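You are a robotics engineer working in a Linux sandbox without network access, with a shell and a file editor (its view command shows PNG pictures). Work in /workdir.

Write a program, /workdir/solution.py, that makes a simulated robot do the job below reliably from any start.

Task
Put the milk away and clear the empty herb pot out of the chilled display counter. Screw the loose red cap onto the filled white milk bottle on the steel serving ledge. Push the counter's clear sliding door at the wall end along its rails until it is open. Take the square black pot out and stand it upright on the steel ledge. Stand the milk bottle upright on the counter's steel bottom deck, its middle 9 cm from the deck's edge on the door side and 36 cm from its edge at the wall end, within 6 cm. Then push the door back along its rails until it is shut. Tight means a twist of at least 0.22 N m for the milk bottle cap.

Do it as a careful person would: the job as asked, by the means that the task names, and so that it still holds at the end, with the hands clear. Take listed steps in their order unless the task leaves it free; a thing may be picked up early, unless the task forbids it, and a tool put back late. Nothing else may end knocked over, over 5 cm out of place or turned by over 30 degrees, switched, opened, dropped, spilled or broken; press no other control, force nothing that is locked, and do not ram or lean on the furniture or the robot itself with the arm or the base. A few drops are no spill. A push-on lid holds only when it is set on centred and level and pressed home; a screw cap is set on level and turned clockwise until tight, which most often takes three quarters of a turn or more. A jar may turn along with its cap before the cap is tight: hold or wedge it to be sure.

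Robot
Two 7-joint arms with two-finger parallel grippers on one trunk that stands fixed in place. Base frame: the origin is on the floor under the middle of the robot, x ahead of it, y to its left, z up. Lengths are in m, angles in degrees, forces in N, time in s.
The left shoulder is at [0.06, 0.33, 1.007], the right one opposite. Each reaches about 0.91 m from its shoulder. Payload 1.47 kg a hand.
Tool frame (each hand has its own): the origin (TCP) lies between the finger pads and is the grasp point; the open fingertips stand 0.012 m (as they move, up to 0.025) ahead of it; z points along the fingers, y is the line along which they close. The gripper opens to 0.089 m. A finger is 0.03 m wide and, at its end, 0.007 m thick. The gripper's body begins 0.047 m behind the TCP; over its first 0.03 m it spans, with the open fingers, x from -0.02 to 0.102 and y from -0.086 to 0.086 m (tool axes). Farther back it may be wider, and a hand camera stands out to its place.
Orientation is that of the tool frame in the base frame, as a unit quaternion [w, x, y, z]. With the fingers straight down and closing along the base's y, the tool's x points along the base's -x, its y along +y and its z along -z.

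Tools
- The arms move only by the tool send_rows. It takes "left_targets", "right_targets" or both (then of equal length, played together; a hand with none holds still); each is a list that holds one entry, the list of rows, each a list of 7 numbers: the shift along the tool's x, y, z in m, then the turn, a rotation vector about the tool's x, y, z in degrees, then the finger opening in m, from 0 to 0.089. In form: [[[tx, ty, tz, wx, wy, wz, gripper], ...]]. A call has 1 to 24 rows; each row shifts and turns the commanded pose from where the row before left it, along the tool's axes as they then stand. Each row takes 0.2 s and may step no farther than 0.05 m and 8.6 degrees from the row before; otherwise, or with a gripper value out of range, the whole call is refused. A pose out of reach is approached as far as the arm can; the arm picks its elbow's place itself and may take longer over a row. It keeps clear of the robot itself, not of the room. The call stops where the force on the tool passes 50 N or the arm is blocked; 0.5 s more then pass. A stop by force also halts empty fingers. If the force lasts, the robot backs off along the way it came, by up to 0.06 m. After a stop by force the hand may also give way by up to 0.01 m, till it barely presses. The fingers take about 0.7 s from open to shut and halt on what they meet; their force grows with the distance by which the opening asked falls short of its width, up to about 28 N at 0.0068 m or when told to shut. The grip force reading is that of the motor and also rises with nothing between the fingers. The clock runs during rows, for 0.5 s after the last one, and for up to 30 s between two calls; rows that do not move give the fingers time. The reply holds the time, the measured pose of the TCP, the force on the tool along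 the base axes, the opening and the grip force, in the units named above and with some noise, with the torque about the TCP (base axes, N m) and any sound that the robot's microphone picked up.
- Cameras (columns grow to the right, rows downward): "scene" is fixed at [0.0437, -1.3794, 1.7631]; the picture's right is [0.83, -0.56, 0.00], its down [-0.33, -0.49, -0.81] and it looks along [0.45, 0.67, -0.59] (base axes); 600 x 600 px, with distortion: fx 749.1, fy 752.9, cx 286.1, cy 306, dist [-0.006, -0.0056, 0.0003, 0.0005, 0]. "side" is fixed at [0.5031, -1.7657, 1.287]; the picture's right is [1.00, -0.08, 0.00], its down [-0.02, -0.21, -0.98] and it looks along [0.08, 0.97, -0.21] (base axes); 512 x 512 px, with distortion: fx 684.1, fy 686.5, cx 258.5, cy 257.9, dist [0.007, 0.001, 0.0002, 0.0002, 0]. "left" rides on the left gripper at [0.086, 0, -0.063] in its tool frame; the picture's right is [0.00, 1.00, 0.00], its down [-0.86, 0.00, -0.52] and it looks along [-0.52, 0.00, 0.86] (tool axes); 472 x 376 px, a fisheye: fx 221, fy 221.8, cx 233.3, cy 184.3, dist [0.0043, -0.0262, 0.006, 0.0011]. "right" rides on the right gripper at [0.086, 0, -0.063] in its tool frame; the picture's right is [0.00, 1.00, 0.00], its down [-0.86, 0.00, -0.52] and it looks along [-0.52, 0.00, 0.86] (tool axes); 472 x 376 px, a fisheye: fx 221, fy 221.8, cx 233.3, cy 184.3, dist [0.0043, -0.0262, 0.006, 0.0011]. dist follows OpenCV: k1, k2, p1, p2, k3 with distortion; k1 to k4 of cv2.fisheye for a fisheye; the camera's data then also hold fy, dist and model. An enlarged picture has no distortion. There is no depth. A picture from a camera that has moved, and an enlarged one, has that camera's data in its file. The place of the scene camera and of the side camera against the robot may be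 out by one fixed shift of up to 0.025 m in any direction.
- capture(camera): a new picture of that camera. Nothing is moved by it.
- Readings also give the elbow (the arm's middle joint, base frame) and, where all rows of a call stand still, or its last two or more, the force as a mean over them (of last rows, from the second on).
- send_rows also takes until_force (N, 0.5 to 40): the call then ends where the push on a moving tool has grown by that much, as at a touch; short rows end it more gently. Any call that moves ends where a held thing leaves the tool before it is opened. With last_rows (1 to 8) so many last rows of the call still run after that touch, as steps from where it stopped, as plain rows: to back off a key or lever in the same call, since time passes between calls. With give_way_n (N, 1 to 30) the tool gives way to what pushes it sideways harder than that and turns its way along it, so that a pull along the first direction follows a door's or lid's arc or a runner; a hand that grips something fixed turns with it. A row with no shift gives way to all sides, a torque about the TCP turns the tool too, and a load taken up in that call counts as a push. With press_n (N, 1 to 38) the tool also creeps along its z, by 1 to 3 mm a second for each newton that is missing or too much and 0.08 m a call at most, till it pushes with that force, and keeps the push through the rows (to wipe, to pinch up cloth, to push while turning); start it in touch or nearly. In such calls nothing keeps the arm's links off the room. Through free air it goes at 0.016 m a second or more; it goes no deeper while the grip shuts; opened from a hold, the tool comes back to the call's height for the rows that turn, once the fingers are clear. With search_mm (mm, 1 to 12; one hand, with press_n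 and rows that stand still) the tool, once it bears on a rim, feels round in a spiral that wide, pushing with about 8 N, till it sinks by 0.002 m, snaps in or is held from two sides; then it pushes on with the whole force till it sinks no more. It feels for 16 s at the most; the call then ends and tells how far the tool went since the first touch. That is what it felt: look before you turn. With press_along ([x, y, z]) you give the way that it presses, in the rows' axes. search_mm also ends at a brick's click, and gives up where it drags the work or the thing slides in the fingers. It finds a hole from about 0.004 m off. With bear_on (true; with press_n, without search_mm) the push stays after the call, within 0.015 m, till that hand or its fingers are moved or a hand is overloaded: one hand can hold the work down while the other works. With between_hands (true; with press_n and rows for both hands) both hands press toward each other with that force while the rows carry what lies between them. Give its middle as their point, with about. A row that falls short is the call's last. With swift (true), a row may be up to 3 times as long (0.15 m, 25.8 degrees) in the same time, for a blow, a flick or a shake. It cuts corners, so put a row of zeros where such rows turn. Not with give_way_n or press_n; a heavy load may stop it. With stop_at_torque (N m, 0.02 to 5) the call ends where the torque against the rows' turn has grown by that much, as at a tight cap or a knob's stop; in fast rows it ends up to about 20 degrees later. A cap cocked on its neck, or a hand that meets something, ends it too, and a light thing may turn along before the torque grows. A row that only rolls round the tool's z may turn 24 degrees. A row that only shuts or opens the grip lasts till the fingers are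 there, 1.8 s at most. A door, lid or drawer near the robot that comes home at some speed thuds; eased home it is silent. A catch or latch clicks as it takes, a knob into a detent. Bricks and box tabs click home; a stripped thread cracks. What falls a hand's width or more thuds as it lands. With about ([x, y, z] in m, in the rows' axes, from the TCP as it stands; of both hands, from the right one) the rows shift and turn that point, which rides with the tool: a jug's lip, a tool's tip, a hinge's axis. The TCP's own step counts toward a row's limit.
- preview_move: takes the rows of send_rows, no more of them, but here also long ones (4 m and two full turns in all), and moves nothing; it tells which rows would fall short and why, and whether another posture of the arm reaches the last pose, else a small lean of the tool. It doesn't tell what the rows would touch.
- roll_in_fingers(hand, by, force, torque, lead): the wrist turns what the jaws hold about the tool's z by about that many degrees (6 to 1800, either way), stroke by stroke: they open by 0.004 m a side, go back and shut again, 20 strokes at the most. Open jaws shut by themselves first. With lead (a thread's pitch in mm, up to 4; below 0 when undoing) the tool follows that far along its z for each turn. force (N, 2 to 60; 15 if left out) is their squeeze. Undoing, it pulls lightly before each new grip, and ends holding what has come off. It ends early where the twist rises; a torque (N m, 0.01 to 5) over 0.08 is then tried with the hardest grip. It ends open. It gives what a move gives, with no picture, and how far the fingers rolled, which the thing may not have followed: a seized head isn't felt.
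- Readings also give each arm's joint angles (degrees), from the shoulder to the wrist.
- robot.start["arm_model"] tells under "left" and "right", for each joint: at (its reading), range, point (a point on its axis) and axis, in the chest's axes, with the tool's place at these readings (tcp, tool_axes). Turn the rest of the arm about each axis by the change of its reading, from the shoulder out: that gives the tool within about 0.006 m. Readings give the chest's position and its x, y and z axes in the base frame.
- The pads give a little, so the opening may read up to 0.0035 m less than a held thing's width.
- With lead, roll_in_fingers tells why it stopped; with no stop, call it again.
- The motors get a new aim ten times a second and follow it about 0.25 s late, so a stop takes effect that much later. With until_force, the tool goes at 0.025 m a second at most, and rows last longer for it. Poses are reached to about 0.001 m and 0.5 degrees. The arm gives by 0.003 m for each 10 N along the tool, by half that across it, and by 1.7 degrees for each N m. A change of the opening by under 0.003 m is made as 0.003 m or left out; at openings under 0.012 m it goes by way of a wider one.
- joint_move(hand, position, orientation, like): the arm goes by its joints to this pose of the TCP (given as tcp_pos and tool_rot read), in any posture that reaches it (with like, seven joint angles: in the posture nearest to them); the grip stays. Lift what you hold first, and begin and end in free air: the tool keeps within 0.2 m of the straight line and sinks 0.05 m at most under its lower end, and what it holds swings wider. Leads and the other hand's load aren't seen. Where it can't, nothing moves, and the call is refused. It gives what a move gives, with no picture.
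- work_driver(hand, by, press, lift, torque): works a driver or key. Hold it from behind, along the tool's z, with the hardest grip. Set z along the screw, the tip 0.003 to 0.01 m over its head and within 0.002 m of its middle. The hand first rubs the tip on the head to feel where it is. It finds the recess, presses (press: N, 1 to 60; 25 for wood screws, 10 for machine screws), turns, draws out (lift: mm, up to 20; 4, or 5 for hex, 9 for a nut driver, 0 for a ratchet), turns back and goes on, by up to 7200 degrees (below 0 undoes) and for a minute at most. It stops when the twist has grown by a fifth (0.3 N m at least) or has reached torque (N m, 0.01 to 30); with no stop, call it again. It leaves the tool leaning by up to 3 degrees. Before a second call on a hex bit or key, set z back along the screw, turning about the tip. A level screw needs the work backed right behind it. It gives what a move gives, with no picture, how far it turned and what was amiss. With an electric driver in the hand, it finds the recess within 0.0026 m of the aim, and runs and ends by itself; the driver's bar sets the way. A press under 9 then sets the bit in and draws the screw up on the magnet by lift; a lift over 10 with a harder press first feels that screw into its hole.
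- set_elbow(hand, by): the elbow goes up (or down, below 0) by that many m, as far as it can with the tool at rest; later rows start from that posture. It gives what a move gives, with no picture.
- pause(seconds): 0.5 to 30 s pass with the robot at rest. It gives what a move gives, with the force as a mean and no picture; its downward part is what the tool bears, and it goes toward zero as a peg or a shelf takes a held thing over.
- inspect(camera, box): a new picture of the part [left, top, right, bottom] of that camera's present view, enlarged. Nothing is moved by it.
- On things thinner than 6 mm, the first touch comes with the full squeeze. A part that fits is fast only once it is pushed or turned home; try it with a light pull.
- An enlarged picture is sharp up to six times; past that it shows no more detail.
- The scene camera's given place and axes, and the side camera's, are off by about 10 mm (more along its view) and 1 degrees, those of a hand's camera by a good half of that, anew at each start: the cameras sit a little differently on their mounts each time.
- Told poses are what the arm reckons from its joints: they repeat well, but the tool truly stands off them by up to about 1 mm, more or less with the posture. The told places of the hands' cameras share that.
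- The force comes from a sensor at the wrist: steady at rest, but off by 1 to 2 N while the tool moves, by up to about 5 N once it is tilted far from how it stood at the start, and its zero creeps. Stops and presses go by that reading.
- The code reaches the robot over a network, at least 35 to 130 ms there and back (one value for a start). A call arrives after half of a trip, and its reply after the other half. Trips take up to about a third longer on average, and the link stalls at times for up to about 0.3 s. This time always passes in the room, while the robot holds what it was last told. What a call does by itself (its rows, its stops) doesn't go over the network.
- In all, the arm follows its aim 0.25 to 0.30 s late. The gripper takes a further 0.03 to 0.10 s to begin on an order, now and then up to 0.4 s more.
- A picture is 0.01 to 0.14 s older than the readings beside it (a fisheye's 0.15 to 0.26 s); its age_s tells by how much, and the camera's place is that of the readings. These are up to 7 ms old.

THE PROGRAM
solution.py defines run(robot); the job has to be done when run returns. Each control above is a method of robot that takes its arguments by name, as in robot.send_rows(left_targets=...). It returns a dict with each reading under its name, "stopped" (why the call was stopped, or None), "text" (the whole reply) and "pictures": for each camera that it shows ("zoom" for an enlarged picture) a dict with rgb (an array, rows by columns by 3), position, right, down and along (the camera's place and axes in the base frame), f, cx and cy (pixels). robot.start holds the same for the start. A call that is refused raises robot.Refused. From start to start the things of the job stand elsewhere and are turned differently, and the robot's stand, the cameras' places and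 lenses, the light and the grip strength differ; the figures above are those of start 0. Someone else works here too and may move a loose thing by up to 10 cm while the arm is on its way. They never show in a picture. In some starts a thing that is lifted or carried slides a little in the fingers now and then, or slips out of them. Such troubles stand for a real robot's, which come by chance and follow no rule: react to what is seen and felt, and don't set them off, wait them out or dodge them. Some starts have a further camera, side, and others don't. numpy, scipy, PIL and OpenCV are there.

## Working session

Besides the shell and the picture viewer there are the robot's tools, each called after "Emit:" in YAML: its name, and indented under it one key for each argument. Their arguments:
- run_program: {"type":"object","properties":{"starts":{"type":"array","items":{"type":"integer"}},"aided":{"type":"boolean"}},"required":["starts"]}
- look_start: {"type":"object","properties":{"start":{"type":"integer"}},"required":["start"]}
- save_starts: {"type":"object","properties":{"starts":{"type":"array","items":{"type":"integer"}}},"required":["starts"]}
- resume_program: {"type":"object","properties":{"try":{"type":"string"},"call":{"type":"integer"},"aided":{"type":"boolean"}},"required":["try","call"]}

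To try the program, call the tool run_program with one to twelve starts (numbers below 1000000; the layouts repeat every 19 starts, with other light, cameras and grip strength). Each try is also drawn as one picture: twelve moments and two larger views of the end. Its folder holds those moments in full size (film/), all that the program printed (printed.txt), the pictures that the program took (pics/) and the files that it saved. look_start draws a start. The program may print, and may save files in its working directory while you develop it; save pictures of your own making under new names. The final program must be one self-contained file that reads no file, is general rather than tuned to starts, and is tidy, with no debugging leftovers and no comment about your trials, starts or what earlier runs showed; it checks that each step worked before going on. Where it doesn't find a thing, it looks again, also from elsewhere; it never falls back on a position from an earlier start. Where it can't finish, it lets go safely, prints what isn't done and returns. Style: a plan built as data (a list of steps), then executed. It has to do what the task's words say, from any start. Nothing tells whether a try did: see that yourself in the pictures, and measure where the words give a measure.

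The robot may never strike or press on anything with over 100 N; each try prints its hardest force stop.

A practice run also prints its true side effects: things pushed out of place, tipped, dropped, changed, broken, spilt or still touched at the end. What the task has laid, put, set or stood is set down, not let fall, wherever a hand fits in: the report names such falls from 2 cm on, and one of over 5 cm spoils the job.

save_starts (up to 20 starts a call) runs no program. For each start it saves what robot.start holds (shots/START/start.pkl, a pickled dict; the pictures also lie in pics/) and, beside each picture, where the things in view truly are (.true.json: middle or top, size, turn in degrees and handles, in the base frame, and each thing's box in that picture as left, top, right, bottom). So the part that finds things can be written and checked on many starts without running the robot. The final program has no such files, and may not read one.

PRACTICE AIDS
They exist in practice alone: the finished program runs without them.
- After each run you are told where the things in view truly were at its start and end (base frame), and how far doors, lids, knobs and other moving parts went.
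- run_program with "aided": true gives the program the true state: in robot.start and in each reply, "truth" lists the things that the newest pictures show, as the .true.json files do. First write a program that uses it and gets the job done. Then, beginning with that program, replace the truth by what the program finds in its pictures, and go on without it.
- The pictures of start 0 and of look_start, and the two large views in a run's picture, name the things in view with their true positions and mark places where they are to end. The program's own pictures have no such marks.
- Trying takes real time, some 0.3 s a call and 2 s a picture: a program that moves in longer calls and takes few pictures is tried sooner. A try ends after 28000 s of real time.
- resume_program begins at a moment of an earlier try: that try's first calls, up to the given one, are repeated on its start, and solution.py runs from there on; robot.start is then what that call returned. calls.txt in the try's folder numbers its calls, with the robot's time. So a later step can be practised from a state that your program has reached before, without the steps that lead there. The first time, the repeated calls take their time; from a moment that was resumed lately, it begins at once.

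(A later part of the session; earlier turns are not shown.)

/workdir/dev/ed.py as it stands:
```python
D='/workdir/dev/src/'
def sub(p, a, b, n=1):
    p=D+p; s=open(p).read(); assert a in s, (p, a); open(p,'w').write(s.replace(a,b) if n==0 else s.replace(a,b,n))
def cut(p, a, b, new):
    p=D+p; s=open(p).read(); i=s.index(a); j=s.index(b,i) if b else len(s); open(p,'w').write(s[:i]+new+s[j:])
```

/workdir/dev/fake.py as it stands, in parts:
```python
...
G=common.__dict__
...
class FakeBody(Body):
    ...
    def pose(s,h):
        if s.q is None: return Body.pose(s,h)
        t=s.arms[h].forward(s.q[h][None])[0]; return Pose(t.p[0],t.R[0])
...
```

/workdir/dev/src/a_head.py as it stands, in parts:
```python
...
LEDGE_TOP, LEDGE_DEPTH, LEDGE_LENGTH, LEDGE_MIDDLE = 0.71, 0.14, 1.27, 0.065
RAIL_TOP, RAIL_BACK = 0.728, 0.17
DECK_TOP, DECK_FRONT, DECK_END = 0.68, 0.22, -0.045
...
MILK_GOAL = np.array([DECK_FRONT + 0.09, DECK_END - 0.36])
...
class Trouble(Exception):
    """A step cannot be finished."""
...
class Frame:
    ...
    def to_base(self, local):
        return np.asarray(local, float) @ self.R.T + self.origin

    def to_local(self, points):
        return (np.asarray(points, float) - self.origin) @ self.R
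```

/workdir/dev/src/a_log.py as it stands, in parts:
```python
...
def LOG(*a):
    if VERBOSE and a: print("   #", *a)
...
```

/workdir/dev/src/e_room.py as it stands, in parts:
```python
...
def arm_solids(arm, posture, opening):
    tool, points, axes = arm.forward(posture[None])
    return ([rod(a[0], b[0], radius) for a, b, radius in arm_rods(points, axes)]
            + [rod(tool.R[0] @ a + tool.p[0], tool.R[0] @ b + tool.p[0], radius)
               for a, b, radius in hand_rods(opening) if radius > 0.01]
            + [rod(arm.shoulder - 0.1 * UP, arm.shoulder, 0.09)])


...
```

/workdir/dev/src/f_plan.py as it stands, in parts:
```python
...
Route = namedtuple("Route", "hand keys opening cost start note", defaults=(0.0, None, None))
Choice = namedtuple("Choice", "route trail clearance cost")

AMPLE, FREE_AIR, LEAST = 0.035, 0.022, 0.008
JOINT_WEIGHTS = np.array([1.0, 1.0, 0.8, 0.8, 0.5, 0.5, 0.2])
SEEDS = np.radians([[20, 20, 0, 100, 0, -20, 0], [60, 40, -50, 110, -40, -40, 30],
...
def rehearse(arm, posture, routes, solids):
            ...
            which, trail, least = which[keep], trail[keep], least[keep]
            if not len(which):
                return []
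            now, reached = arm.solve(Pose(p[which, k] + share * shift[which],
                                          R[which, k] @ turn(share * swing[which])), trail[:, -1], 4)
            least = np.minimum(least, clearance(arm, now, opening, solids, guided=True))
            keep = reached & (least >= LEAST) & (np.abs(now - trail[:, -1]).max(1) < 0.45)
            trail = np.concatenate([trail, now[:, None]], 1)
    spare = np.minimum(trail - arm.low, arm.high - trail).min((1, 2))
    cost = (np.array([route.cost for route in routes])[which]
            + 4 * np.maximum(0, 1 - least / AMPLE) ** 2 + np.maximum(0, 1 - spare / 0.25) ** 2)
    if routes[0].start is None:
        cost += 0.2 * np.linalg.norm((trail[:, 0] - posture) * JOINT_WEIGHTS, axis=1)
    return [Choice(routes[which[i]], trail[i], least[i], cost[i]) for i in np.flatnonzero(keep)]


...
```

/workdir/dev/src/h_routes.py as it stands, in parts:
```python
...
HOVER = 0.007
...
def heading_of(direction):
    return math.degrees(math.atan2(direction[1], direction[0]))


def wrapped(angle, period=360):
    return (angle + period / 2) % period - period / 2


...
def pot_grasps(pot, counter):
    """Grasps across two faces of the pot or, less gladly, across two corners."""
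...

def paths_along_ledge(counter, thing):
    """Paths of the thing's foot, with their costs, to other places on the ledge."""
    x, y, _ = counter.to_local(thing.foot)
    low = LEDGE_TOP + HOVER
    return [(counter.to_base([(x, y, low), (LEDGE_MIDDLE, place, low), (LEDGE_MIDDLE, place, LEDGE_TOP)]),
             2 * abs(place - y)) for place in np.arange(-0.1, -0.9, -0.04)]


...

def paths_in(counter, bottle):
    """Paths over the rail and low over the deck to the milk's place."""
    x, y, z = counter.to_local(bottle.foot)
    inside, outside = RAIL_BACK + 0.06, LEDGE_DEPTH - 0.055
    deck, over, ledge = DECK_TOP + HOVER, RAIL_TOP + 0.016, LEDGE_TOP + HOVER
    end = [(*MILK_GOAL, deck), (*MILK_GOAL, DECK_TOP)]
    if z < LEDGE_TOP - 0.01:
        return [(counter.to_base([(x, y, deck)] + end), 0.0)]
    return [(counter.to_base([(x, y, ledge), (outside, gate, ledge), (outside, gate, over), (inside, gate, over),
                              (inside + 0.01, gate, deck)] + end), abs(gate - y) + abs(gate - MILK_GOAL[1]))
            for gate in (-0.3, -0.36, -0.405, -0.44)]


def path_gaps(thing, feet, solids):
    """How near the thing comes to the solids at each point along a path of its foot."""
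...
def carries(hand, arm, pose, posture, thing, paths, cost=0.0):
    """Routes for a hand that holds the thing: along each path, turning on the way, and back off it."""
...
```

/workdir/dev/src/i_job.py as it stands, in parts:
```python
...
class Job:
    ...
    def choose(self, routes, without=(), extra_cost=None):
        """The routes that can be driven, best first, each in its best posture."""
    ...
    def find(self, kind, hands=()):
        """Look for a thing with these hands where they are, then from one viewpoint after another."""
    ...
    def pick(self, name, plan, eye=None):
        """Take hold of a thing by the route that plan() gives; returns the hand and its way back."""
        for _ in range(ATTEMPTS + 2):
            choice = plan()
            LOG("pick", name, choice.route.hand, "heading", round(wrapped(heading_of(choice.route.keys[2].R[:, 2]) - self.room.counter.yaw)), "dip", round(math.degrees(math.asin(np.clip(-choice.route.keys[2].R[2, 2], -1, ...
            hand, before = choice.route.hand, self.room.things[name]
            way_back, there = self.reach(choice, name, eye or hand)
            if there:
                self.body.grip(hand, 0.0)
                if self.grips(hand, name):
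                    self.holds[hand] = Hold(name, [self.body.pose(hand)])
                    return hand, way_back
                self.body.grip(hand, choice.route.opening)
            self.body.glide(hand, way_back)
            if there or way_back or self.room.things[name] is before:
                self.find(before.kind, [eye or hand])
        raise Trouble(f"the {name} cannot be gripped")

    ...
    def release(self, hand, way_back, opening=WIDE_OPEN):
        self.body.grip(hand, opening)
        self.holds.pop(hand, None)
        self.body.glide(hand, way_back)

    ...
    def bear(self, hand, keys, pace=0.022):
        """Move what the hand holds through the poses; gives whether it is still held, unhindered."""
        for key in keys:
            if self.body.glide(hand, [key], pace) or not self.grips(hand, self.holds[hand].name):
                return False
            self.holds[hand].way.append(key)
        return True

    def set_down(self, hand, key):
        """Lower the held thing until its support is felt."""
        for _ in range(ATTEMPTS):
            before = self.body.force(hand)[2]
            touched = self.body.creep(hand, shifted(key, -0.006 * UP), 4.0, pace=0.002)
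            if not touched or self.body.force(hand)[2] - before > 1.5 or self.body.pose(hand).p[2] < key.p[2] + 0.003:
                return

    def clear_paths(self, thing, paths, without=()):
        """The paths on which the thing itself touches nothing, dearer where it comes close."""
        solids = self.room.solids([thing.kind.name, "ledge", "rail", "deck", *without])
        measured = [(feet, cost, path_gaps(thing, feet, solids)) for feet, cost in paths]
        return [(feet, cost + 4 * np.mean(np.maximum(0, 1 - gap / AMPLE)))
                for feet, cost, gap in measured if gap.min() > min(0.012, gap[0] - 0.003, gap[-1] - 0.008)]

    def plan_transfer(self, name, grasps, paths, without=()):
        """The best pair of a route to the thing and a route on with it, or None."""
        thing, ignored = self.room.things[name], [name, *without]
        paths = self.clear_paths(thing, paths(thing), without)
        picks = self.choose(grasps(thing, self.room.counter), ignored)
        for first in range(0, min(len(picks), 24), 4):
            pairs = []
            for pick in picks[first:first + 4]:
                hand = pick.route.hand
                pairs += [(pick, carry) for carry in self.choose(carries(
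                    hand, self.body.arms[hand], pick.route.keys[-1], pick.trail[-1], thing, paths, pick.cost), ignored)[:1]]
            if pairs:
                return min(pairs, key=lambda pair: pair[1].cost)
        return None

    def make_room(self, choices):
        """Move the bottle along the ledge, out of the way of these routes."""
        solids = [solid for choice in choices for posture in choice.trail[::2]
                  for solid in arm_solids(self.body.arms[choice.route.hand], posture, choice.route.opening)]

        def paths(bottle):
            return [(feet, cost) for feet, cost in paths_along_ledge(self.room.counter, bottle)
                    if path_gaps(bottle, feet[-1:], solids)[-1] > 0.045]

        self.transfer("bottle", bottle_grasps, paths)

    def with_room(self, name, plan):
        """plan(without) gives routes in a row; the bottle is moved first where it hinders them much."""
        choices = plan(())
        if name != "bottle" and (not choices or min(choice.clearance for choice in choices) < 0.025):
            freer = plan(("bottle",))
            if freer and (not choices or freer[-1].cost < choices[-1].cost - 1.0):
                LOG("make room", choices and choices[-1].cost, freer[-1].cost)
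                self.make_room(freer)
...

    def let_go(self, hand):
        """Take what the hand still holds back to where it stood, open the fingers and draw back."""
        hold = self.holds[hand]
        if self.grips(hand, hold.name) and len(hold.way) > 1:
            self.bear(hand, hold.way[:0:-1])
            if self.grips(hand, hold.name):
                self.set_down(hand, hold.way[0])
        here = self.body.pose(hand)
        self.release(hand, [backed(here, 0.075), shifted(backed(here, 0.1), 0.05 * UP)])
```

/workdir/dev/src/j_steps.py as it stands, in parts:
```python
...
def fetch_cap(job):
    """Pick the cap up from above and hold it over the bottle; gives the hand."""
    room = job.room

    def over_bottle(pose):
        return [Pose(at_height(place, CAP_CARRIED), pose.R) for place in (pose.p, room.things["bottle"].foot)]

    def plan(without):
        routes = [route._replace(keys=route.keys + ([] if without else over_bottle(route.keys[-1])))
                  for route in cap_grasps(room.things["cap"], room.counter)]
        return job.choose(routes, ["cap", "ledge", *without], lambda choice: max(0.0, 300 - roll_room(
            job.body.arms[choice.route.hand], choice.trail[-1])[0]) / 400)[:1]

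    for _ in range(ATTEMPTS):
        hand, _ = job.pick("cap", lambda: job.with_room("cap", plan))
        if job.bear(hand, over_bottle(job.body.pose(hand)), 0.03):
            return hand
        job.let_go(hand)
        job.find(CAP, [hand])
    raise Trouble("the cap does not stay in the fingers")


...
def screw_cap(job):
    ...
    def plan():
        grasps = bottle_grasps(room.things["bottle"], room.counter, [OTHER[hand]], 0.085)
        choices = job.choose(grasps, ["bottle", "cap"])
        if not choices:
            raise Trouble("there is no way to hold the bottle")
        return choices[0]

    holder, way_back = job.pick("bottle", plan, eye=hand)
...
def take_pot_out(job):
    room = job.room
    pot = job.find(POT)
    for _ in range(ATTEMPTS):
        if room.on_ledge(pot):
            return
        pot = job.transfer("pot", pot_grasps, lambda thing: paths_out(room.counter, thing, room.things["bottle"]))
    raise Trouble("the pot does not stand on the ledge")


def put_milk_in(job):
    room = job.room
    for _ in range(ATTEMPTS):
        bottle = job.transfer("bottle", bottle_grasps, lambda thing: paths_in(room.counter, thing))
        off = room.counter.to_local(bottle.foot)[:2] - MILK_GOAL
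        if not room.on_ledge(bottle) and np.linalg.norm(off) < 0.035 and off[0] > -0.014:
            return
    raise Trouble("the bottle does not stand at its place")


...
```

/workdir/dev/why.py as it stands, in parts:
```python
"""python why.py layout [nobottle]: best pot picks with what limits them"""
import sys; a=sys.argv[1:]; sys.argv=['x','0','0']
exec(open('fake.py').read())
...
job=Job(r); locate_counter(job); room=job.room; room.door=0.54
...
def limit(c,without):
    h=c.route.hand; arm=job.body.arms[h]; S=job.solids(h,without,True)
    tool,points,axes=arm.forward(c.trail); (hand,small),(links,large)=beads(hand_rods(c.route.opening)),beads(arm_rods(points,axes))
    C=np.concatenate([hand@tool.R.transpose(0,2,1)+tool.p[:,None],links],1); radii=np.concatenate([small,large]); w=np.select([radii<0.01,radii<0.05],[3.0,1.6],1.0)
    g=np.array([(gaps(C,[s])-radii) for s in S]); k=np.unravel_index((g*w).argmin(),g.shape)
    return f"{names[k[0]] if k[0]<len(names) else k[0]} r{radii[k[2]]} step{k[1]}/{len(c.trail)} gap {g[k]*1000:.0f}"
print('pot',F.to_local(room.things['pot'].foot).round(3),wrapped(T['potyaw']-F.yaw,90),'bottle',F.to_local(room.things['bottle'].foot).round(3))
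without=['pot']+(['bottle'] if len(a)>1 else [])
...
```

```bash
cd /workdir/dev; cat > /tmp/e.py <<'EOF'
import sys; sys.path.insert(0,'/workdir/dev')
from ed import *
sub('f_plan.py','''JOINT_WEIGHTS =''','''COMFORT = np.radians([45, 15, 45, 15, 15, 15, 15])
JOINT_WEIGHTS =''')
sub('f_plan.py','spare = np.minimum(trail - arm.low, arm.high - trail).min((1, 2))','spare = (np.minimum(trail - arm.low, arm.high - trail) / COMFORT).min((1, 2))')
sub('f_plan.py','np.maximum(0, 1 - spare / 0.25) ** 2','np.maximum(0, 1 - spare) ** 2')
cut('h_routes.py','def paths_along_ledge(','def paths_in(','''def paths_along_ledge(counter, thing, others):
    """Paths of the thing's foot, with their costs, to other places on the ledge."""
    x, y, _ = counter.to_local(thing.foot)
    low = LEDGE_TOP + HOVER
    return [(counter.to_base([(x, y, low), (LEDGE_MIDDLE, place, low), (LEDGE_MIDDLE, place, LEDGE_TOP)]),
             2 * abs(place - y) + crowding(counter, place, others)) for place in np.arange(-0.1, -0.9, -0.04)]


def crowding(counter, place, feet):
    """The cost of a place along the ledge that lies near any of these feet."""
    near = min([abs(place - counter.to_local(foot)[1]) for foot in feet], default=1.0)
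    return np.clip(12 * (0.28 - near), 0.0, 2.5)


def paths_out(counter, pot, others):
    """Paths over the rail to places on the ledge that leave the milk's way free, or to the deck's front."""
    x, y, _ = counter.to_local(pot.foot)
    inside, outside = min(x, RAIL_BACK + 0.055), LEDGE_DEPTH - 0.055
    deck, over, ledge = DECK_TOP + HOVER, RAIL_TOP + 0.016, LEDGE_TOP + HOVER
    avoided, paths = [*others, counter.to_base([*MILK_GOAL, 0.0])], []
    for gate in (-0.11, -0.18, -0.25, -0.32, -0.39, -0.46):
        for place in {gate, -0.11, -0.18, -0.63, -0.72}:
            feet = [(x, y, deck), (inside, gate, deck), (inside, gate, over), (outside, gate, over),
                    (outside - 0.01, gate, ledge), (LEDGE_MIDDLE, place, ledge), (LEDGE_MIDDLE, place, LEDGE_TOP)]
            paths.append((counter.to_base(feet), abs(gate - y) + abs(place - gate) + crowding(counter, place, avoided)))
        if x > DECK_FRONT + 0.06:
            feet = [(x, y, deck), (DECK_FRONT + 0.04, gate, deck), (DECK_FRONT + 0.04, gate, DECK_TOP)]
            paths.append((counter.to_base(feet), 4 + 3 * abs(gate + 0.3)))
    return paths


''')
sub('h_routes.py','def paths_in(counter, bottle):','def paths_in(counter, bottle, others):')
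cut('i_job.py','    def clear_paths(','    def let_go(','''    def clear_paths(self, thing, paths, without=()):
        """Those of the paths on which the thing itself touches nothing, dearer where it comes close."""
        ignored = [thing.kind.name, *without]
        solids = self.room.solids([*ignored, "ledge", "rail", "deck"])
        others = [other.foot for name, other in self.room.things.items() if name not in [*ignored, "cap"]]
        measured = [(feet, cost, path_gaps(thing, feet, solids))
                    for feet, cost in paths(self.room.counter, thing, others)]
        return [(feet, cost + 4 * np.mean(np.maximum(0, 1 - gap / AMPLE)))
                for feet, cost, gap in measured if gap.min() > min(0.012, gap[0] - 0.003, gap[-1] - 0.008)]

    def plan_transfer(self, name, paths, without=()):
        """A good pair of a route to the thing and a route on with it, or None."""
        thing, ignored = self.room.things[name], [name, *without]
        paths = self.clear_paths(thing, paths, without)
        if not paths:
            return None
        best, best_cost, fruitless = None, np.inf, []
        for pick in self.choose(GRASPS[name](thing, self.room.counter), ignored):
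            hand, posture = pick.route.hand, pick.trail[-1]
            if pick.cost + min(cost for _, cost in paths) > best_cost - 0.7:
                break
            if any(hand == other and np.abs(posture - tried).max() < 0.15 for other, tried in fruitless):
                continue
            fruitless.append((hand, posture))
            routes = carries(hand, self.body.arms[hand], pick.route.keys[-1], posture, thing, paths, pick.cost)
            for carry in self.choose([route for route in routes if route.cost < best_cost], ignored)[:1]:
                if carry.cost < best_cost:
                    best, best_cost = (pick, carry), carry.cost
        return best

    def make_room(self, name, choices):
        """Move a thing along the ledge, out of the way of these routes; gives whether that could be done."""
        solids = [solid for choice in choices for posture in choice.trail[::2]
                  for solid in arm_solids(self.body.arms[choice.route.hand], posture, choice.route.opening)]
        ends = [choice.route.note.foot for choice in choices if choice.route.note]

        def paths(counter, thing, others):
            return [(feet, cost) for feet, cost in paths_along_ledge(counter, thing, ends)
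                    if path_gaps(thing, feet[-1:], solids)[-1] > 0.045]

        return self.plan_transfer(name, paths) and self.transfer(name, paths)

    def with_room(self, plan, hindrance):
        """The first of the routes that plan(without) gives; a thing that hinders them much is moved first."""
        choices = plan(())
        if hindrance and (not choices or choices[-1].cost > 2.0):
            freer = plan((hindrance,))
            if freer and (not choices or freer[-1].cost < choices[-1].cost - 1.3):
                LOG("make room", choices and choices[-1].cost, freer[-1].cost)
                if self.make_room(hindrance, freer):
                    choices = plan(())
        return choices[0] if choices else None

    def transfer(self, name, paths, hindrance=None):
        """Pick a thing up, stand it at the end of one of its paths and look at it there."""
        hand, way_back = self.pick(name, lambda: self.with_room(
            lambda without: self.plan_transfer(name, paths, without), hindrance))
        thing = self.room.things[name]
        choices = self.choose(carries(hand, self.body.arms[hand], self.body.pose(hand), self.body.posture(hand),
                                      thing, self.clear_paths(thing, paths)))
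        if not choices:
            self.release(hand, way_back)
            return thing
        _, *way, placed, before, away = choices[0].route.keys
        LOG("carry", name, "to", np.round(self.room.counter.to_local(choices[0].route.note.foot), 3), "clearance", round(choices[0].clearance, 3), "cost", round(choices[0].cost, 2), np.degrees(choices[0].trail[-1]).round().astype(int).tolist())
        if self.bear(hand, way):
            self.set_down(hand, placed)
            self.release(hand, [before, away])
            self.room.things[name] = choices[0].route.note
        else:
            self.let_go(hand)
        return self.find(thing.kind, [hand])

''')
sub('i_job.py','''            choice = plan()
''','''            choice = plan()
            if choice is None:
                raise Trouble(f"there is no way to get at the {name}")
''')
sub('i_job.py','np.degrees(choice.trail[[0, -1]]).round().tolist()','np.degrees(choice.trail[-1]).round().astype(int).tolist()')
sub('h_routes.py','''def paths_along_ledge(''','''GRASPS = {"bottle": bottle_grasps, "pot": pot_grasps}


def paths_along_ledge(''')
sub('j_steps.py','job.with_room("cap", plan)','job.with_room(plan, "bottle")')
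sub('j_steps.py','''        choices = job.choose(grasps, ["bottle", "cap"])
        if not choices:
            raise Trouble("there is no way to hold the bottle")
        return choices[0]
''','''        return next(iter(job.choose(grasps, ["bottle", "cap"])), None)
''')
sub('j_steps.py','job.transfer("pot", pot_grasps, lambda thing: paths_out(room.counter, thing, room.things["bottle"]))','job.transfer("pot", paths_out, "bottle")')
sub('j_steps.py','job.transfer("bottle", bottle_grasps, lambda thing: paths_in(room.counter, thing))','job.transfer("bottle", paths_in, "pot")')
sub('f_plan.py','JOINT_WEIGHTS = np','JOINT_WEIGHTS = np')
EOF
python /tmp/e.py; (OMP_NUM_THREADS=1 python fake.py 0 10 v > /tmp/f1.txt 2>&1 &  OMP_NUM_THREADS=1 python fake.py 10 19 v > /tmp/f2.txt 2>&1; wait); cat /tmp/f1.txt /tmp/f2.txt | grep -v "NOT SEEN bottle left\|pick cap" | sed 's/ clearance / c/; s/ heading / h/; s/ cost / $/; s/\[[-0-9, ]*\]$//' | awk '/^[0-9]/{print ""; print; next}{gsub(/^ +/,""); printf "%s| ", $0}' | cut -c1-560
```

```text
0 ok cap[ 0.06 -0.57] bottle[ 0.07 -0.37] pot[ 0.36 -0.28] yaw -33 sh [-0.43  0.01] end bottle[ 0.31 -0.41] pot[ 0.06 -0.11] hops 41 short 0 unseen ['bottle'] 21s
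pick bottle left h-70 dip 10 c0.057 $0.4 | door right 0.54 c0.026 $1.63| make room 6.746195668189198 2.85707130839529| pick bottle right h-30 dip 10 c0.074 $0.32 | carry bottle to [ 0.065 -0.58   0.71 ] c0.035 $1.12 | pick pot right h12 dip 4 c0.029 $2.03 | carry pot to [ 0.065 -0.11   0.71 ] c0.031 $0.51 | pick bottle right h-60 dip 10 c0.113 $0.12 | carry bottle to [ 0.31  -0.405  0.68 ] c0.035 $0.93 | door right 0.0 c0.023 $1.63| 
1 ok cap[ 0.06 -0.57] bottle[ 0.09 -0.44] pot[ 0.33 -0.2 ] yaw 11 sh [-0.48 -0.04] end bottle[ 0.31 -0.4 ] pot[ 0.06 -0.11] hops 62 short 0 unseen ['bottle'] 13s
pick bottle left h-70 dip 10 c0.057 $0.43 | door left 0.27 c0.052 $3.26| door right 0.54 c0.024 $0.9| pick pot left h11 dip 12 c0.057 $0.97 | carry pot to [ 0.065 -0.11   0.71 ] c0.035 $0.5 | pick bottle left h0 dip 10 c0.116 $0.08 | carry bottle to [ 0.31  -0.405  0.68 ] c0.035 $1.07 | door right 0.27 c0.025 $4.05| door left 0.0 c0.051 $0.48| 
2 ok cap[ 0.06 -0.57] bottle[ 0.04 -0.4 ] pot[ 0.27 -0.38] yaw 16 sh [-0.43  0.01] end bottle[ 0.31 -0.41] pot[ 0.06 -0.11] hops 58 short 1 unseen ['bottle', 'bottle', 'bottle'] 14s
NOT SEEN bottle right 0.0| pick bottle left h-80 dip 10 c0.057 $0.4 | door left 0.27 c0.052 $3.32| door right 0.54 c0.024 $0.86| pick pot left h-66 dip 4 c0.041 $0.9 | carry pot to [ 0.065 -0.11   0.71 ] c0.032 $0.69 | pick bottle right h-30 dip 10 c0.084 $0.39 | carry bottle to [ 0.31  -0.405  0.68 ] c0.035 $0.55 | door right 0.0 c0.023 $1.66| short right [ 48.  74. -17.  34. -21.  16.  54.] [ 0.234 -0.052  0.956]| 
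3 ok cap[ 0.06 -0.57] bottle[ 0.05 -0.36] pot[ 0.32 -0.35] yaw 43 sh [-0.43  0.01] end bottle[ 0.31 -0.41] pot[ 0.06 -0.11] hops 54 short 1 unseen ['bottle', 'bottle', 'bottle'] 12s
NOT SEEN bottle right 0.54| pick bottle left h-80 dip 10 c0.057 $0.4 | door right 0.54 c0.016 $2.53| pick pot left h-47 dip 12 c0.039 $0.59 | carry pot to [ 0.065 -0.11   0.71 ] c0.035 $0.68 | pick bottle right h-30 dip 10 c0.061 $0.4 | carry bottle to [ 0.31  -0.405  0.68 ] c0.035 $0.58 | door right 0.0 c0.023 $1.64| short right [ 48.  74. -17.  34. -21.  16.  55.] [ 0.234 -0.052  0.956]| 
4 ok cap[ 0.06 -0.57] bottle[ 0.05 -0.39] pot[ 0.31 -0.42] yaw 4 sh [-0.43  0.06] end bottle[ 0.31 -0.41] pot[ 0.06 -0.11] hops 50 short 0 unseen ['bottle', 'bottle'] 25s
NOT SEEN bottle right 0.0| pick bottle left h-80 dip 10 c0.057 $0.41 | door right 0.54 c0.024 $0.87| make room 3.9156716557849753 0.9281266705120904| pick bottle right h90 dip 10 c0.077 $0.3 | carry bottle to [ 0.065 -0.58   0.71 ] c0.035 $0.95 | pick pot right h4 dip 22 c0.049 $0.6 | carry pot to [ 0.065 -0.11   0.71 ] c0.035 $0.45 | pick bottle right h-70 dip 10 c0.113 $0.47 | carry bottle to [ 0.31  -0.405  0.68 ] c0.035 $0.97 | door right 0.0 c0.021 $1.21| 
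5 ok cap[ 0.06 -0.57] bottle[ 0.09 -0.4 ] pot[ 0.35 -0.24] yaw -2 sh [-0.43 -0.04] end bottle[ 0.31 -0.4 ] pot[ 0.06 -0.11] hops 43 short 0 unseen ['bottle', 'bottle'] 14s
NOT SEEN bottle right 0.38| pick bottle left h-70 dip 10 c0.057 $0.41 | door left 0.54 c0.026 $0.97| pick pot left h-2 dip 12 c0.029 $1.59 | carry pot to [ 0.065 -0.11   0.71 ] c0.026 $1.11 | pick bottle left h10 dip 10 c0.114 $0.09 | carry bottle to [ 0.31  -0.405  0.68 ] c0.035 $0.54 | door left 0.0 c0.027 $0.92| 
6 ok cap[ 0.06 -0.57] bottle[ 0.08 -0.36] pot[ 0.27 -0.42] yaw -11 sh [-0.43  0.06] end bottle[ 0.31 -0.4 ] pot[ 0.06 -0.11] hops 53 short 0 unseen ['bottle'] 24s
pick bottle left h-80 dip 10 c0.057 $0.41 | door right 0.54 c0.024 $0.84| make room 3.7764025608101197 1.0926306060276194| pick bottle right h90 dip 10 c0.045 $0.3 | carry bottle to [ 0.065 -0.58   0.71 ] c0.035 $0.44 | pick pot left h-11 dip 12 c0.042 $0.59 | carry pot to [ 0.065 -0.11   0.71 ] c0.035 $0.89 | pick bottle left h-30 dip 10 c0.119 $0.14 | carry bottle to [ 0.31  -0.405  0.68 ] c0.035 $1.6 | door right 0.0 c0.021 $1.35| 
7 ok cap[ 0.06 -0.57] bottle[ 0.08 -0.43] pot[ 0.26 -0.07] yaw -32 sh [-0.48  0.06] end bottle[ 0.31 -0.41] pot[ 0.06 -0.11] hops 53 short 2 unseen ['bottle'] 12s
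pick bottle left h-70 dip 10 c0.057 $0.43 | door right 0.54 c0.015 $3.13| pick pot left h58 dip 35 c0.063 $0.85 | carry pot to [ 0.065 -0.11   0.71 ] c0.035 $0.76 | pick bottle right h-40 dip 10 c0.113 $0.39 | carry bottle to [ 0.31  -0.405  0.68 ] c0.035 $0.61 | door right 0.0 c0.021 $2.4| short right [ 46.  77. -28.  34.  12.  13.  30.] [ 0.234 -0.055  0.956]| short right [ 46.  78. -28.  34.  10.  14.  31.] [ 0.234 -0.052  0.956]| 
8 ok cap[ 0.06 -0.57] bottle[ 0.08 -0.42] pot[ 0.38 -0.3 ] yaw 39 sh [-0.43  0.01] end bottle[ 0.31 -0.4 ] pot[ 0.06 -0.11] hops 46 short 0 unseen ['bottle'] 12s
pick bottle left h-80 dip 10 c0.052 $0.42 | door right 0.54 c0.013 $2.99| pick pot left h-6 dip 4 c0.021 $3.04 | carry pot to [ 0.065 -0.11   0.71 ] c0.013 $2.7 | pick bottle left h0 dip 10 c0.113 $0.06 | carry bottle to [ 0.31  -0.405  0.68 ] c0.035 $0.55 | door right 0.0 c0.023 $1.74| 
9 ok cap[ 0.06 -0.57] bottle[ 0.08 -0.35] pot[ 0.28 -0.47] yaw 21 sh [-0.43 -0.04] end bottle[ 0.31 -0.41] pot[ 0.06 -0.11] hops 62 short 0 unseen None 18s
pick bottle left h-70 dip 10 c0.057 $0.4 | door left 0.54 c0.026 $0.98| make room None 0.807975886252484| pick bottle right h70 dip 10 c0.113 $0.38 | carry bottle to [ 0.065 -0.86   0.71 ] c0.035 $3.43 | pick pot left h-69 dip 22 c0.03 $0.74 | carry pot to [ 0.065 -0.11   0.71 ] c0.035 $0.46 | pick bottle right h-80 dip 10 c0.081 $0.39 | carry bottle to [ 0.31  -0.405  0.68 ] c0.035 $1.4 | door left 0.0 c0.027 $1.16| 
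10 ok cap[ 0.06 -0.57] bottle[ 0.04 -0.47] pot[ 0.35 -0.2 ] yaw 21 sh [-0.43 -0.04] end bottle[ 0.31 -0.4 ] pot[ 0.06 -0.11] hops 37 short 0 unseen ['bottle', 'bottle'] 15s
pick bottle left h-80 dip 10 c0.057 $0.4 | door left 0.54 c0.024 $1.08| pick pot left h21 dip 12 c0.024 $0.91 | carry pot to [ 0.065 -0.11   0.71 ] c0.02 $1.54 | pick bottle left h0 dip 10 c0.1 $0.13 | carry bottle to [ 0.31  -0.405  0.68 ] c0.033 $0.9 | door left 0.0 c0.027 $0.85| 
11 ok cap[ 0.06 -0.57] bottle[ 0.05 -0.4 ] pot[ 0.33 -0.4 ] yaw -24 sh [-0.43  0.06] end bottle[ 0.31 -0.41] pot[ 0.06 -0.11] hops 45 short 0 unseen ['bottle', 'bottle'] 22s
NOT SEEN bottle right 0.0| pick bottle left h-80 dip 10 c0.057 $0.41 | door right 0.54 c0.025 $1.0| make room 8.60285596870719 0.6909189582197953| pick bottle right h-40 dip 10 c0.11 $0.16 | carry bottle to [ 0.065 -0.54   0.71 ] c0.035 $0.82 | pick pot right h-24 dip 12 c0.053 $0.29 | carry pot to [ 0.065 -0.11   0.71 ] c0.035 $0.45 | pick bottle right h-60 dip 10 c0.113 $0.09 | carry bottle to [ 0.31  -0.405  0.68 ] c0.035 $0.87 | door right 0.0 c0.021 $1.22| 
12 ok cap[ 0.06 -0.57] bottle[ 0.03 -0.47] pot[ 0.28 -0.24] yaw -18 sh [-0.43 -0.04] end bottle[ 0.31 -0.41] pot[ 0.06 -0.11] hops 45 short 0 unseen ['bottle'] 14s
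pick bottle left h-80 dip 10 c0.057 $0.4 | door left 0.54 c0.022 $1.21| pick pot left h-18 dip 35 c0.051 $0.47 | carry pot to [ 0.065 -0.11   0.71 ] c0.035 $0.4 | pick bottle right h-40 dip 10 c0.076 $0.4 | carry bottle to [ 0.31  -0.405  0.68 ] c0.035 $0.71 | door left 0.0 c0.027 $1.16| 
13 FAIL stand the milk on the deck: there is no way to get at the bottle cap[ 0.06 -0.57] bottle[ 0.06 -0.48] pot[ 0.42 -0.33] yaw -3 sh [-0.21 -0.08] end bottle[ 0.06 -0.86] pot[ 0.06 -0.63] hops 54 short 0 unseen ['bottle', 'bottle'] 22s
NOT SEEN bottle right 0.34| make room [] 0.2775254154885359| pick bottle right h-30 dip 10 c0.055 $0.17 | carry bottle to [ 0.065 -0.38   0.71 ] c0.035 $0.71 | pick bottle right h50 dip 10 c0.057 $0.43 | door left 0.54 c0.024 $1.61| make room None 7.160034008041735| pick bottle right h50 dip 10 c0.113 $0.42 | carry bottle to [ 0.065 -0.86   0.71 ] c0.035 $1.76 | pick pot left h-40 dip 2 c0.028 $2.93 | carry pot to [ 0.065 -0.63   0.71 ] c0.011 $4.34 | make room None 2.051837290011291| 
14 ok cap[ 0.06 -0.57] bottle[ 0.05 -0.46] pot[ 0.25 -0.4 ] yaw -15 sh [-0.43 -0.04] end bottle[ 0.31 -0.41] pot[ 0.06 -0.11] hops 47 short 0 unseen ['bottle', 'bottle'] 13s
pick bottle left h-80 dip 10 c0.057 $0.4 | door left 0.54 c0.026 $0.98| pick pot left h-15 dip 35 c0.041 $0.78 | carry pot to [ 0.065 -0.11   0.71 ] c0.035 $0.71 | pick bottle right h-30 dip 10 c0.103 $0.4 | carry bottle to [ 0.31  -0.405  0.68 ] c0.035 $0.6 | door left 0.0 c0.027 $1.16| 
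15 ok cap[ 0.06 -0.57] bottle[ 0.07 -0.46] pot[ 0.37 -0.3 ] yaw 7 sh [-0.43 -0.04] end bottle[ 0.31 -0.4 ] pot[ 0.06 -0.18] hops 41 short 0 unseen ['bottle'] 16s
pick bottle left h-80 dip 10 c0.057 $0.41 | door left 0.54 c0.026 $0.97| pick pot left h7 dip 4 c0.03 $1.01 | carry pot to [ 0.065 -0.18   0.71 ] c0.029 $1.92 | pick bottle left h0 dip 10 c0.118 $0.07 | carry bottle to [ 0.31  -0.405  0.68 ] c0.033 $0.65 | door left 0.0 c0.027 $0.9| 
16 FAIL stand the herb pot on the ledge: there is no way to get at the pot cap[ 0.06 -0.57] bottle[ 0.07 -0.36] pot[ 0.35 -0.08] yaw -39 sh [-0.43  0.01] end bottle[ 0.07 -0.36] pot[ 0.35 -0.08] hops 29 short 0 unseen ['bottle'] 11s
pick bottle left h-70 dip 10 c0.057 $0.4 | door right 0.54 c0.025 $1.7| 
17 ok cap[ 0.06 -0.57] bottle[ 0.04 -0.45] pot[ 0.27 -0.34] yaw 29 sh [-0.43  0.01] end bottle[ 0.31 -0.41] pot[ 0.06 -0.11] hops 56 short 1 unseen ['bottle', 'bottle'] 12s
NOT SEEN bottle right 0.0| pick bottle left h-80 dip 10 c0.057 $0.41 | door left 0.27 c0.052 $3.3| door right 0.54 c0.024 $0.86| pick pot left h-61 dip 12 c0.065 $0.57 | carry pot to [ 0.065 -0.11   0.71 ] c0.035 $0.29 | pick bottle right h-40 dip 10 c0.097 $0.39 | carry bottle to [ 0.31  -0.405  0.68 ] c0.035 $0.67 | door right 0.0 c0.023 $1.64| short right [ 48.  74. -17.  34. -21.  16.  54.] [ 0.234 -0.052  0.956]| 
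18 ok cap[ 0.06 -0.57] bottle[ 0.09 -0.46] pot[ 0.29 -0.25] yaw 24 sh [-0.43  0.01] end bottle[ 0.31 -0.4 ] pot[ 0.06 -0.11] hops 57 short 1 unseen ['bottle'] 10s
pick bottle left h-80 dip 10 c0.044 $0.42 | door left 0.27 c0.052 $3.31| door right 0.54 c0.024 $0.86| pick pot right h24 dip 22 c0.035 $0.6 | carry pot to [ 0.065 -0.11   0.71 ] c0.035 $0.14 | pick bottle left h0 dip 10 c0.076 $0.41 | carry bottle to [ 0.31  -0.405  0.68 ] c0.035 $0.6 | door right 0.0 c0.023 $1.74| short right [ 48.  74. -17.  34. -21.  16.  55.] [ 0.234 -0.052  0.956]| 
```

```bash
cd /workdir/dev; cat > why2.py <<'EOF'
import sys; a=sys.argv[1:]; sys.argv=['x','0','0']
exec(open('why.py').read().split("print('pot'")[0].replace("import sys; a=sys.argv[1:]; sys.argv=['x','0','0']",""))
b=room.things['pot']; wo=['pot']+(['bottle'] if len(a)>1 else [])
G['LEAST']=-0.02
ch=job.choose(pot_grasps(b,F),wo)
paths=job.clear_paths(b,paths_out,wo); print('layout',a,len(paths))
for c in ch[:4]:
    R=c.route.keys[-1].R; h=c.route.hand
    cc=job.choose(carries(h,job.body.arms[h],c.route.keys[-1],c.trail[-1],b,paths,c.cost),wo)
    print(h,'hd',round(wrapped(heading_of(R[:,2])-F.yaw)),'dip',round(math.degrees(math.asin(-R[2,2]))),'cost',round(c.cost,2),np.degrees(c.trail[-1]).round().astype(int).tolist(),len(cc),limit(c,wo))
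    for k in cc[:3]: print('      cost',round(k.cost,2),'base',round(k.route.cost,2),'gate',F.to_local(k.route.keys[2].p)[1].round(2),'to',F.to_local(k.route.note.foot).round(2),'swing',round(k.route.note.yaw-b.yaw),limit(k,wo))
EOF
OMP_NUM_THREADS=1 python why2.py 16 nb;OMP_NUM_THREADS=1 python why2.py 13 nb;OMP_NUM_THREADS=1 python why2.py 8
```

```text
layout ['16', 'nb'] 34
left hd 43 dip 2 cost 1.09 [38, 84, -40, 54, -68, 51, 133] 46 post r0.016 step9/10 gap 18
      cost 4.18 base 1.14 gate -0.11 to [ 0.06 -0.11  0.71] swing 0 rail r0.021 step15/54 gap 3
      cost 4.33 base 1.26 gate -0.18 to [ 0.06 -0.11  0.71] swing 0 rail r0.021 step15/54 gap 3
      cost 4.38 base 1.34 gate -0.11 to [ 0.06 -0.11  0.71] swing 0 rail r0.021 step15/54 gap 3
left hd 43 dip 4 cost 1.47 [39, 81, -41, 57, -67, 48, 132] 48 shelf1 r0.022 step9/10 gap 14
      cost 2.98 base 1.51 gate -0.11 to [ 0.06 -0.11  0.71] swing 0 shelf1 r0.022 step1/54 gap 9
      cost 3.12 base 1.64 gate -0.18 to [ 0.06 -0.11  0.71] swing 0 shelf1 r0.022 step1/54 gap 9
      cost 3.18 base 1.71 gate -0.11 to [ 0.06 -0.11  0.71] swing 0 shelf1 r0.022 step1/54 gap 9
left hd 51 dip 2 cost 1.78 [33, 93, -40, 34, -57, 62, 121] 38 rail r0.06 step9/10 gap 27
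      cost 5.64 base 1.82 gate -0.11 to [ 0.06 -0.11  0.71] swing 0 rail r0.021 step15/54 gap 3
      cost 5.77 base 1.95 gate -0.18 to [ 0.06 -0.11  0.71] swing 0 rail r0.021 step15/54 gap 3
      cost 5.84 base 2.02 gate -0.11 to [ 0.06 -0.11  0.71] swing 0 rail r0.021 step15/54 gap 3
left hd 51 dip 4 cost 2.36 [35, 89, -40, 40, -56, 59, 121] 43 shelf1 r0.022 step9/10 gap 9
      cost 5.72 base 2.41 gate -0.11 to [ 0.06 -0.11  0.71] swing 0 shelf1 r0.022 step1/54 gap 3
      cost 5.85 base 2.53 gate -0.18 to [ 0.06 -0.11  0.71] swing 0 shelf1 r0.022 step1/54 gap 3
      cost 5.92 base 2.61 gate -0.11 to [ 0.06 -0.11  0.71] swing 0 shelf1 r0.022 step1/54 gap 3
layout ['13', 'nb'] 34
left hd -3 dip 2 cost 0.98 [34, 72, -54, 105, -132, 40, -156] 8 shelf1 r0.022 step9/10 gap 19
      cost 5.44 base 1.79 gate -0.46 to [ 0.07 -0.72  0.71] swing -63 rail r0.021 step10/50 gap 3
      cost 5.53 base 1.79 gate -0.39 to [ 0.07 -0.72  0.71] swing -63 rail r0.021 step10/50 gap 3
      cost 6.13 base 2.34 gate -0.46 to [ 0.06 -0.63  0.71] swing -60 rail r0.021 step10/50 gap 3
left hd -10 dip 2 cost 1.18 [33, 72, -54, 108, -144, 47, -147] 8 shelf1 r0.022 step9/10 gap 19
      cost 5.65 base 1.94 gate -0.46 to [ 0.07 -0.72  0.71] swing -56 rail r0.021 step10/50 gap 3
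      cost 6.29 base 2.49 gate -0.46 to [ 0.06 -0.63  0.71] swing -52 rail r0.021 step11/50 gap 3
      cost 11.58 base 5.27 gate -0.32 to [ 0.26 -0.32  0.68] swing 4 rail r0.021 step12/21 gap -4
left hd -40 dip 2 cost 2.93 [5, 58, -37, 113, 168, 79, -147] 19 shelf1 r0.022 step7/10 gap 17
      cost 7.26 base 4.33 gate -0.46 to [ 0.06 -0.63  0.71] swing -67 rail r0.021 step11/50 gap 7
      cost 7.44 base 3.62 gate -0.46 to [ 0.07 -0.72  0.71] swing -46 rail r0.021 step11/50 gap 3
      cost 7.46 base 4.53 gate -0.46 to [ 0.06 -0.63  0.71] swing -67 rail r0.021 step11/50 gap 7
left hd -3 dip 4 cost 3.67 [34, 70, -55, 106, -135, 37, -156] 2 shelf1 r0.022 step9/10 gap 4
      cost 14.34 base 8.25 gate -0.46 to [ 0.26 -0.46  0.68] swing -16 shelf1 r0.022 step1/21 gap -3
      cost 14.56 base 8.38 gate -0.46 to [ 0.26 -0.46  0.68] swing -36 shelf1 r0.022 step2/21 gap -3
layout ['8'] 18
left hd -44 dip 2 cost 1.23 [27, 87, -30, 42, 157, 48, -133] 41 shelf1 r0.022 step9/10 gap 19
      cost 4.87 base 1.42 gate -0.18 to [ 0.06 -0.11  0.71] swing 0 rail r0.021 step10/36 gap 3
      cost 4.88 base 1.42 gate -0.25 to [ 0.06 -0.11  0.71] swing 0 rail r0.021 step10/36 gap 3
      cost 4.92 base 1.62 gate -0.18 to [ 0.06 -0.11  0.71] swing 0 rail r0.021 step10/36 gap 3
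left hd -36 dip 2 cost 2.27 [31, 84, -30, 46, 167, 42, -141] 26 shelf1 r0.022 step9/10 gap 20
      cost 6.56 base 2.81 gate -0.18 to [ 0.06 -0.11  0.71] swing -22 rail r0.021 step10/36 gap 3
      cost 6.56 base 2.81 gate -0.25 to [ 0.06 -0.11  0.71] swing -22 rail r0.021 step10/36 gap 3
      cost 6.83 base 3.03 gate -0.32 to [ 0.06 -0.11  0.71] swing -22 rail r0.021 step10/36 gap 3
left hd -6 dip 4 cost 3.06 [24, 79, 0, 45, -147, 34, 154] 21 shelf1 r0.022 step9/10 gap 13
      cost 5.81 base 3.5 gate -0.18 to [ 0.06 -0.11  0.71] swing 38 shelf1 r0.022 step1/36 gap 8
      cost 5.81 base 3.5 gate -0.25 to [ 0.06 -0.11  0.71] swing 38 shelf1 r0.022 step1/36 gap 8
      cost 5.94 base 3.5 gate -0.11 to [ 0.06 -0.11  0.71] swing 38 shelf1 r0.022 step1/36 gap 8
left hd 2 dip 4 cost 3.59 [32, 83, -19, 40, -119, 32, 147] 9 17 r0.06 step6/10 gap 16
      cost 6.83 base 4.52 gate -0.25 to [ 0.06 -0.18  0.71] swing 23 shelf1 r0.022 step1/36 gap 9
      cost 7.03 base 4.72 gate -0.25 to [ 0.06 -0.18  0.71] swing 23 shelf1 r0.022 step1/36 gap 9
      cost 7.67 base 5.25 gate -0.25 to [ 0.06 -0.25  0.71] swing 16 shelf1 r0.022 step1/36 gap 9
```

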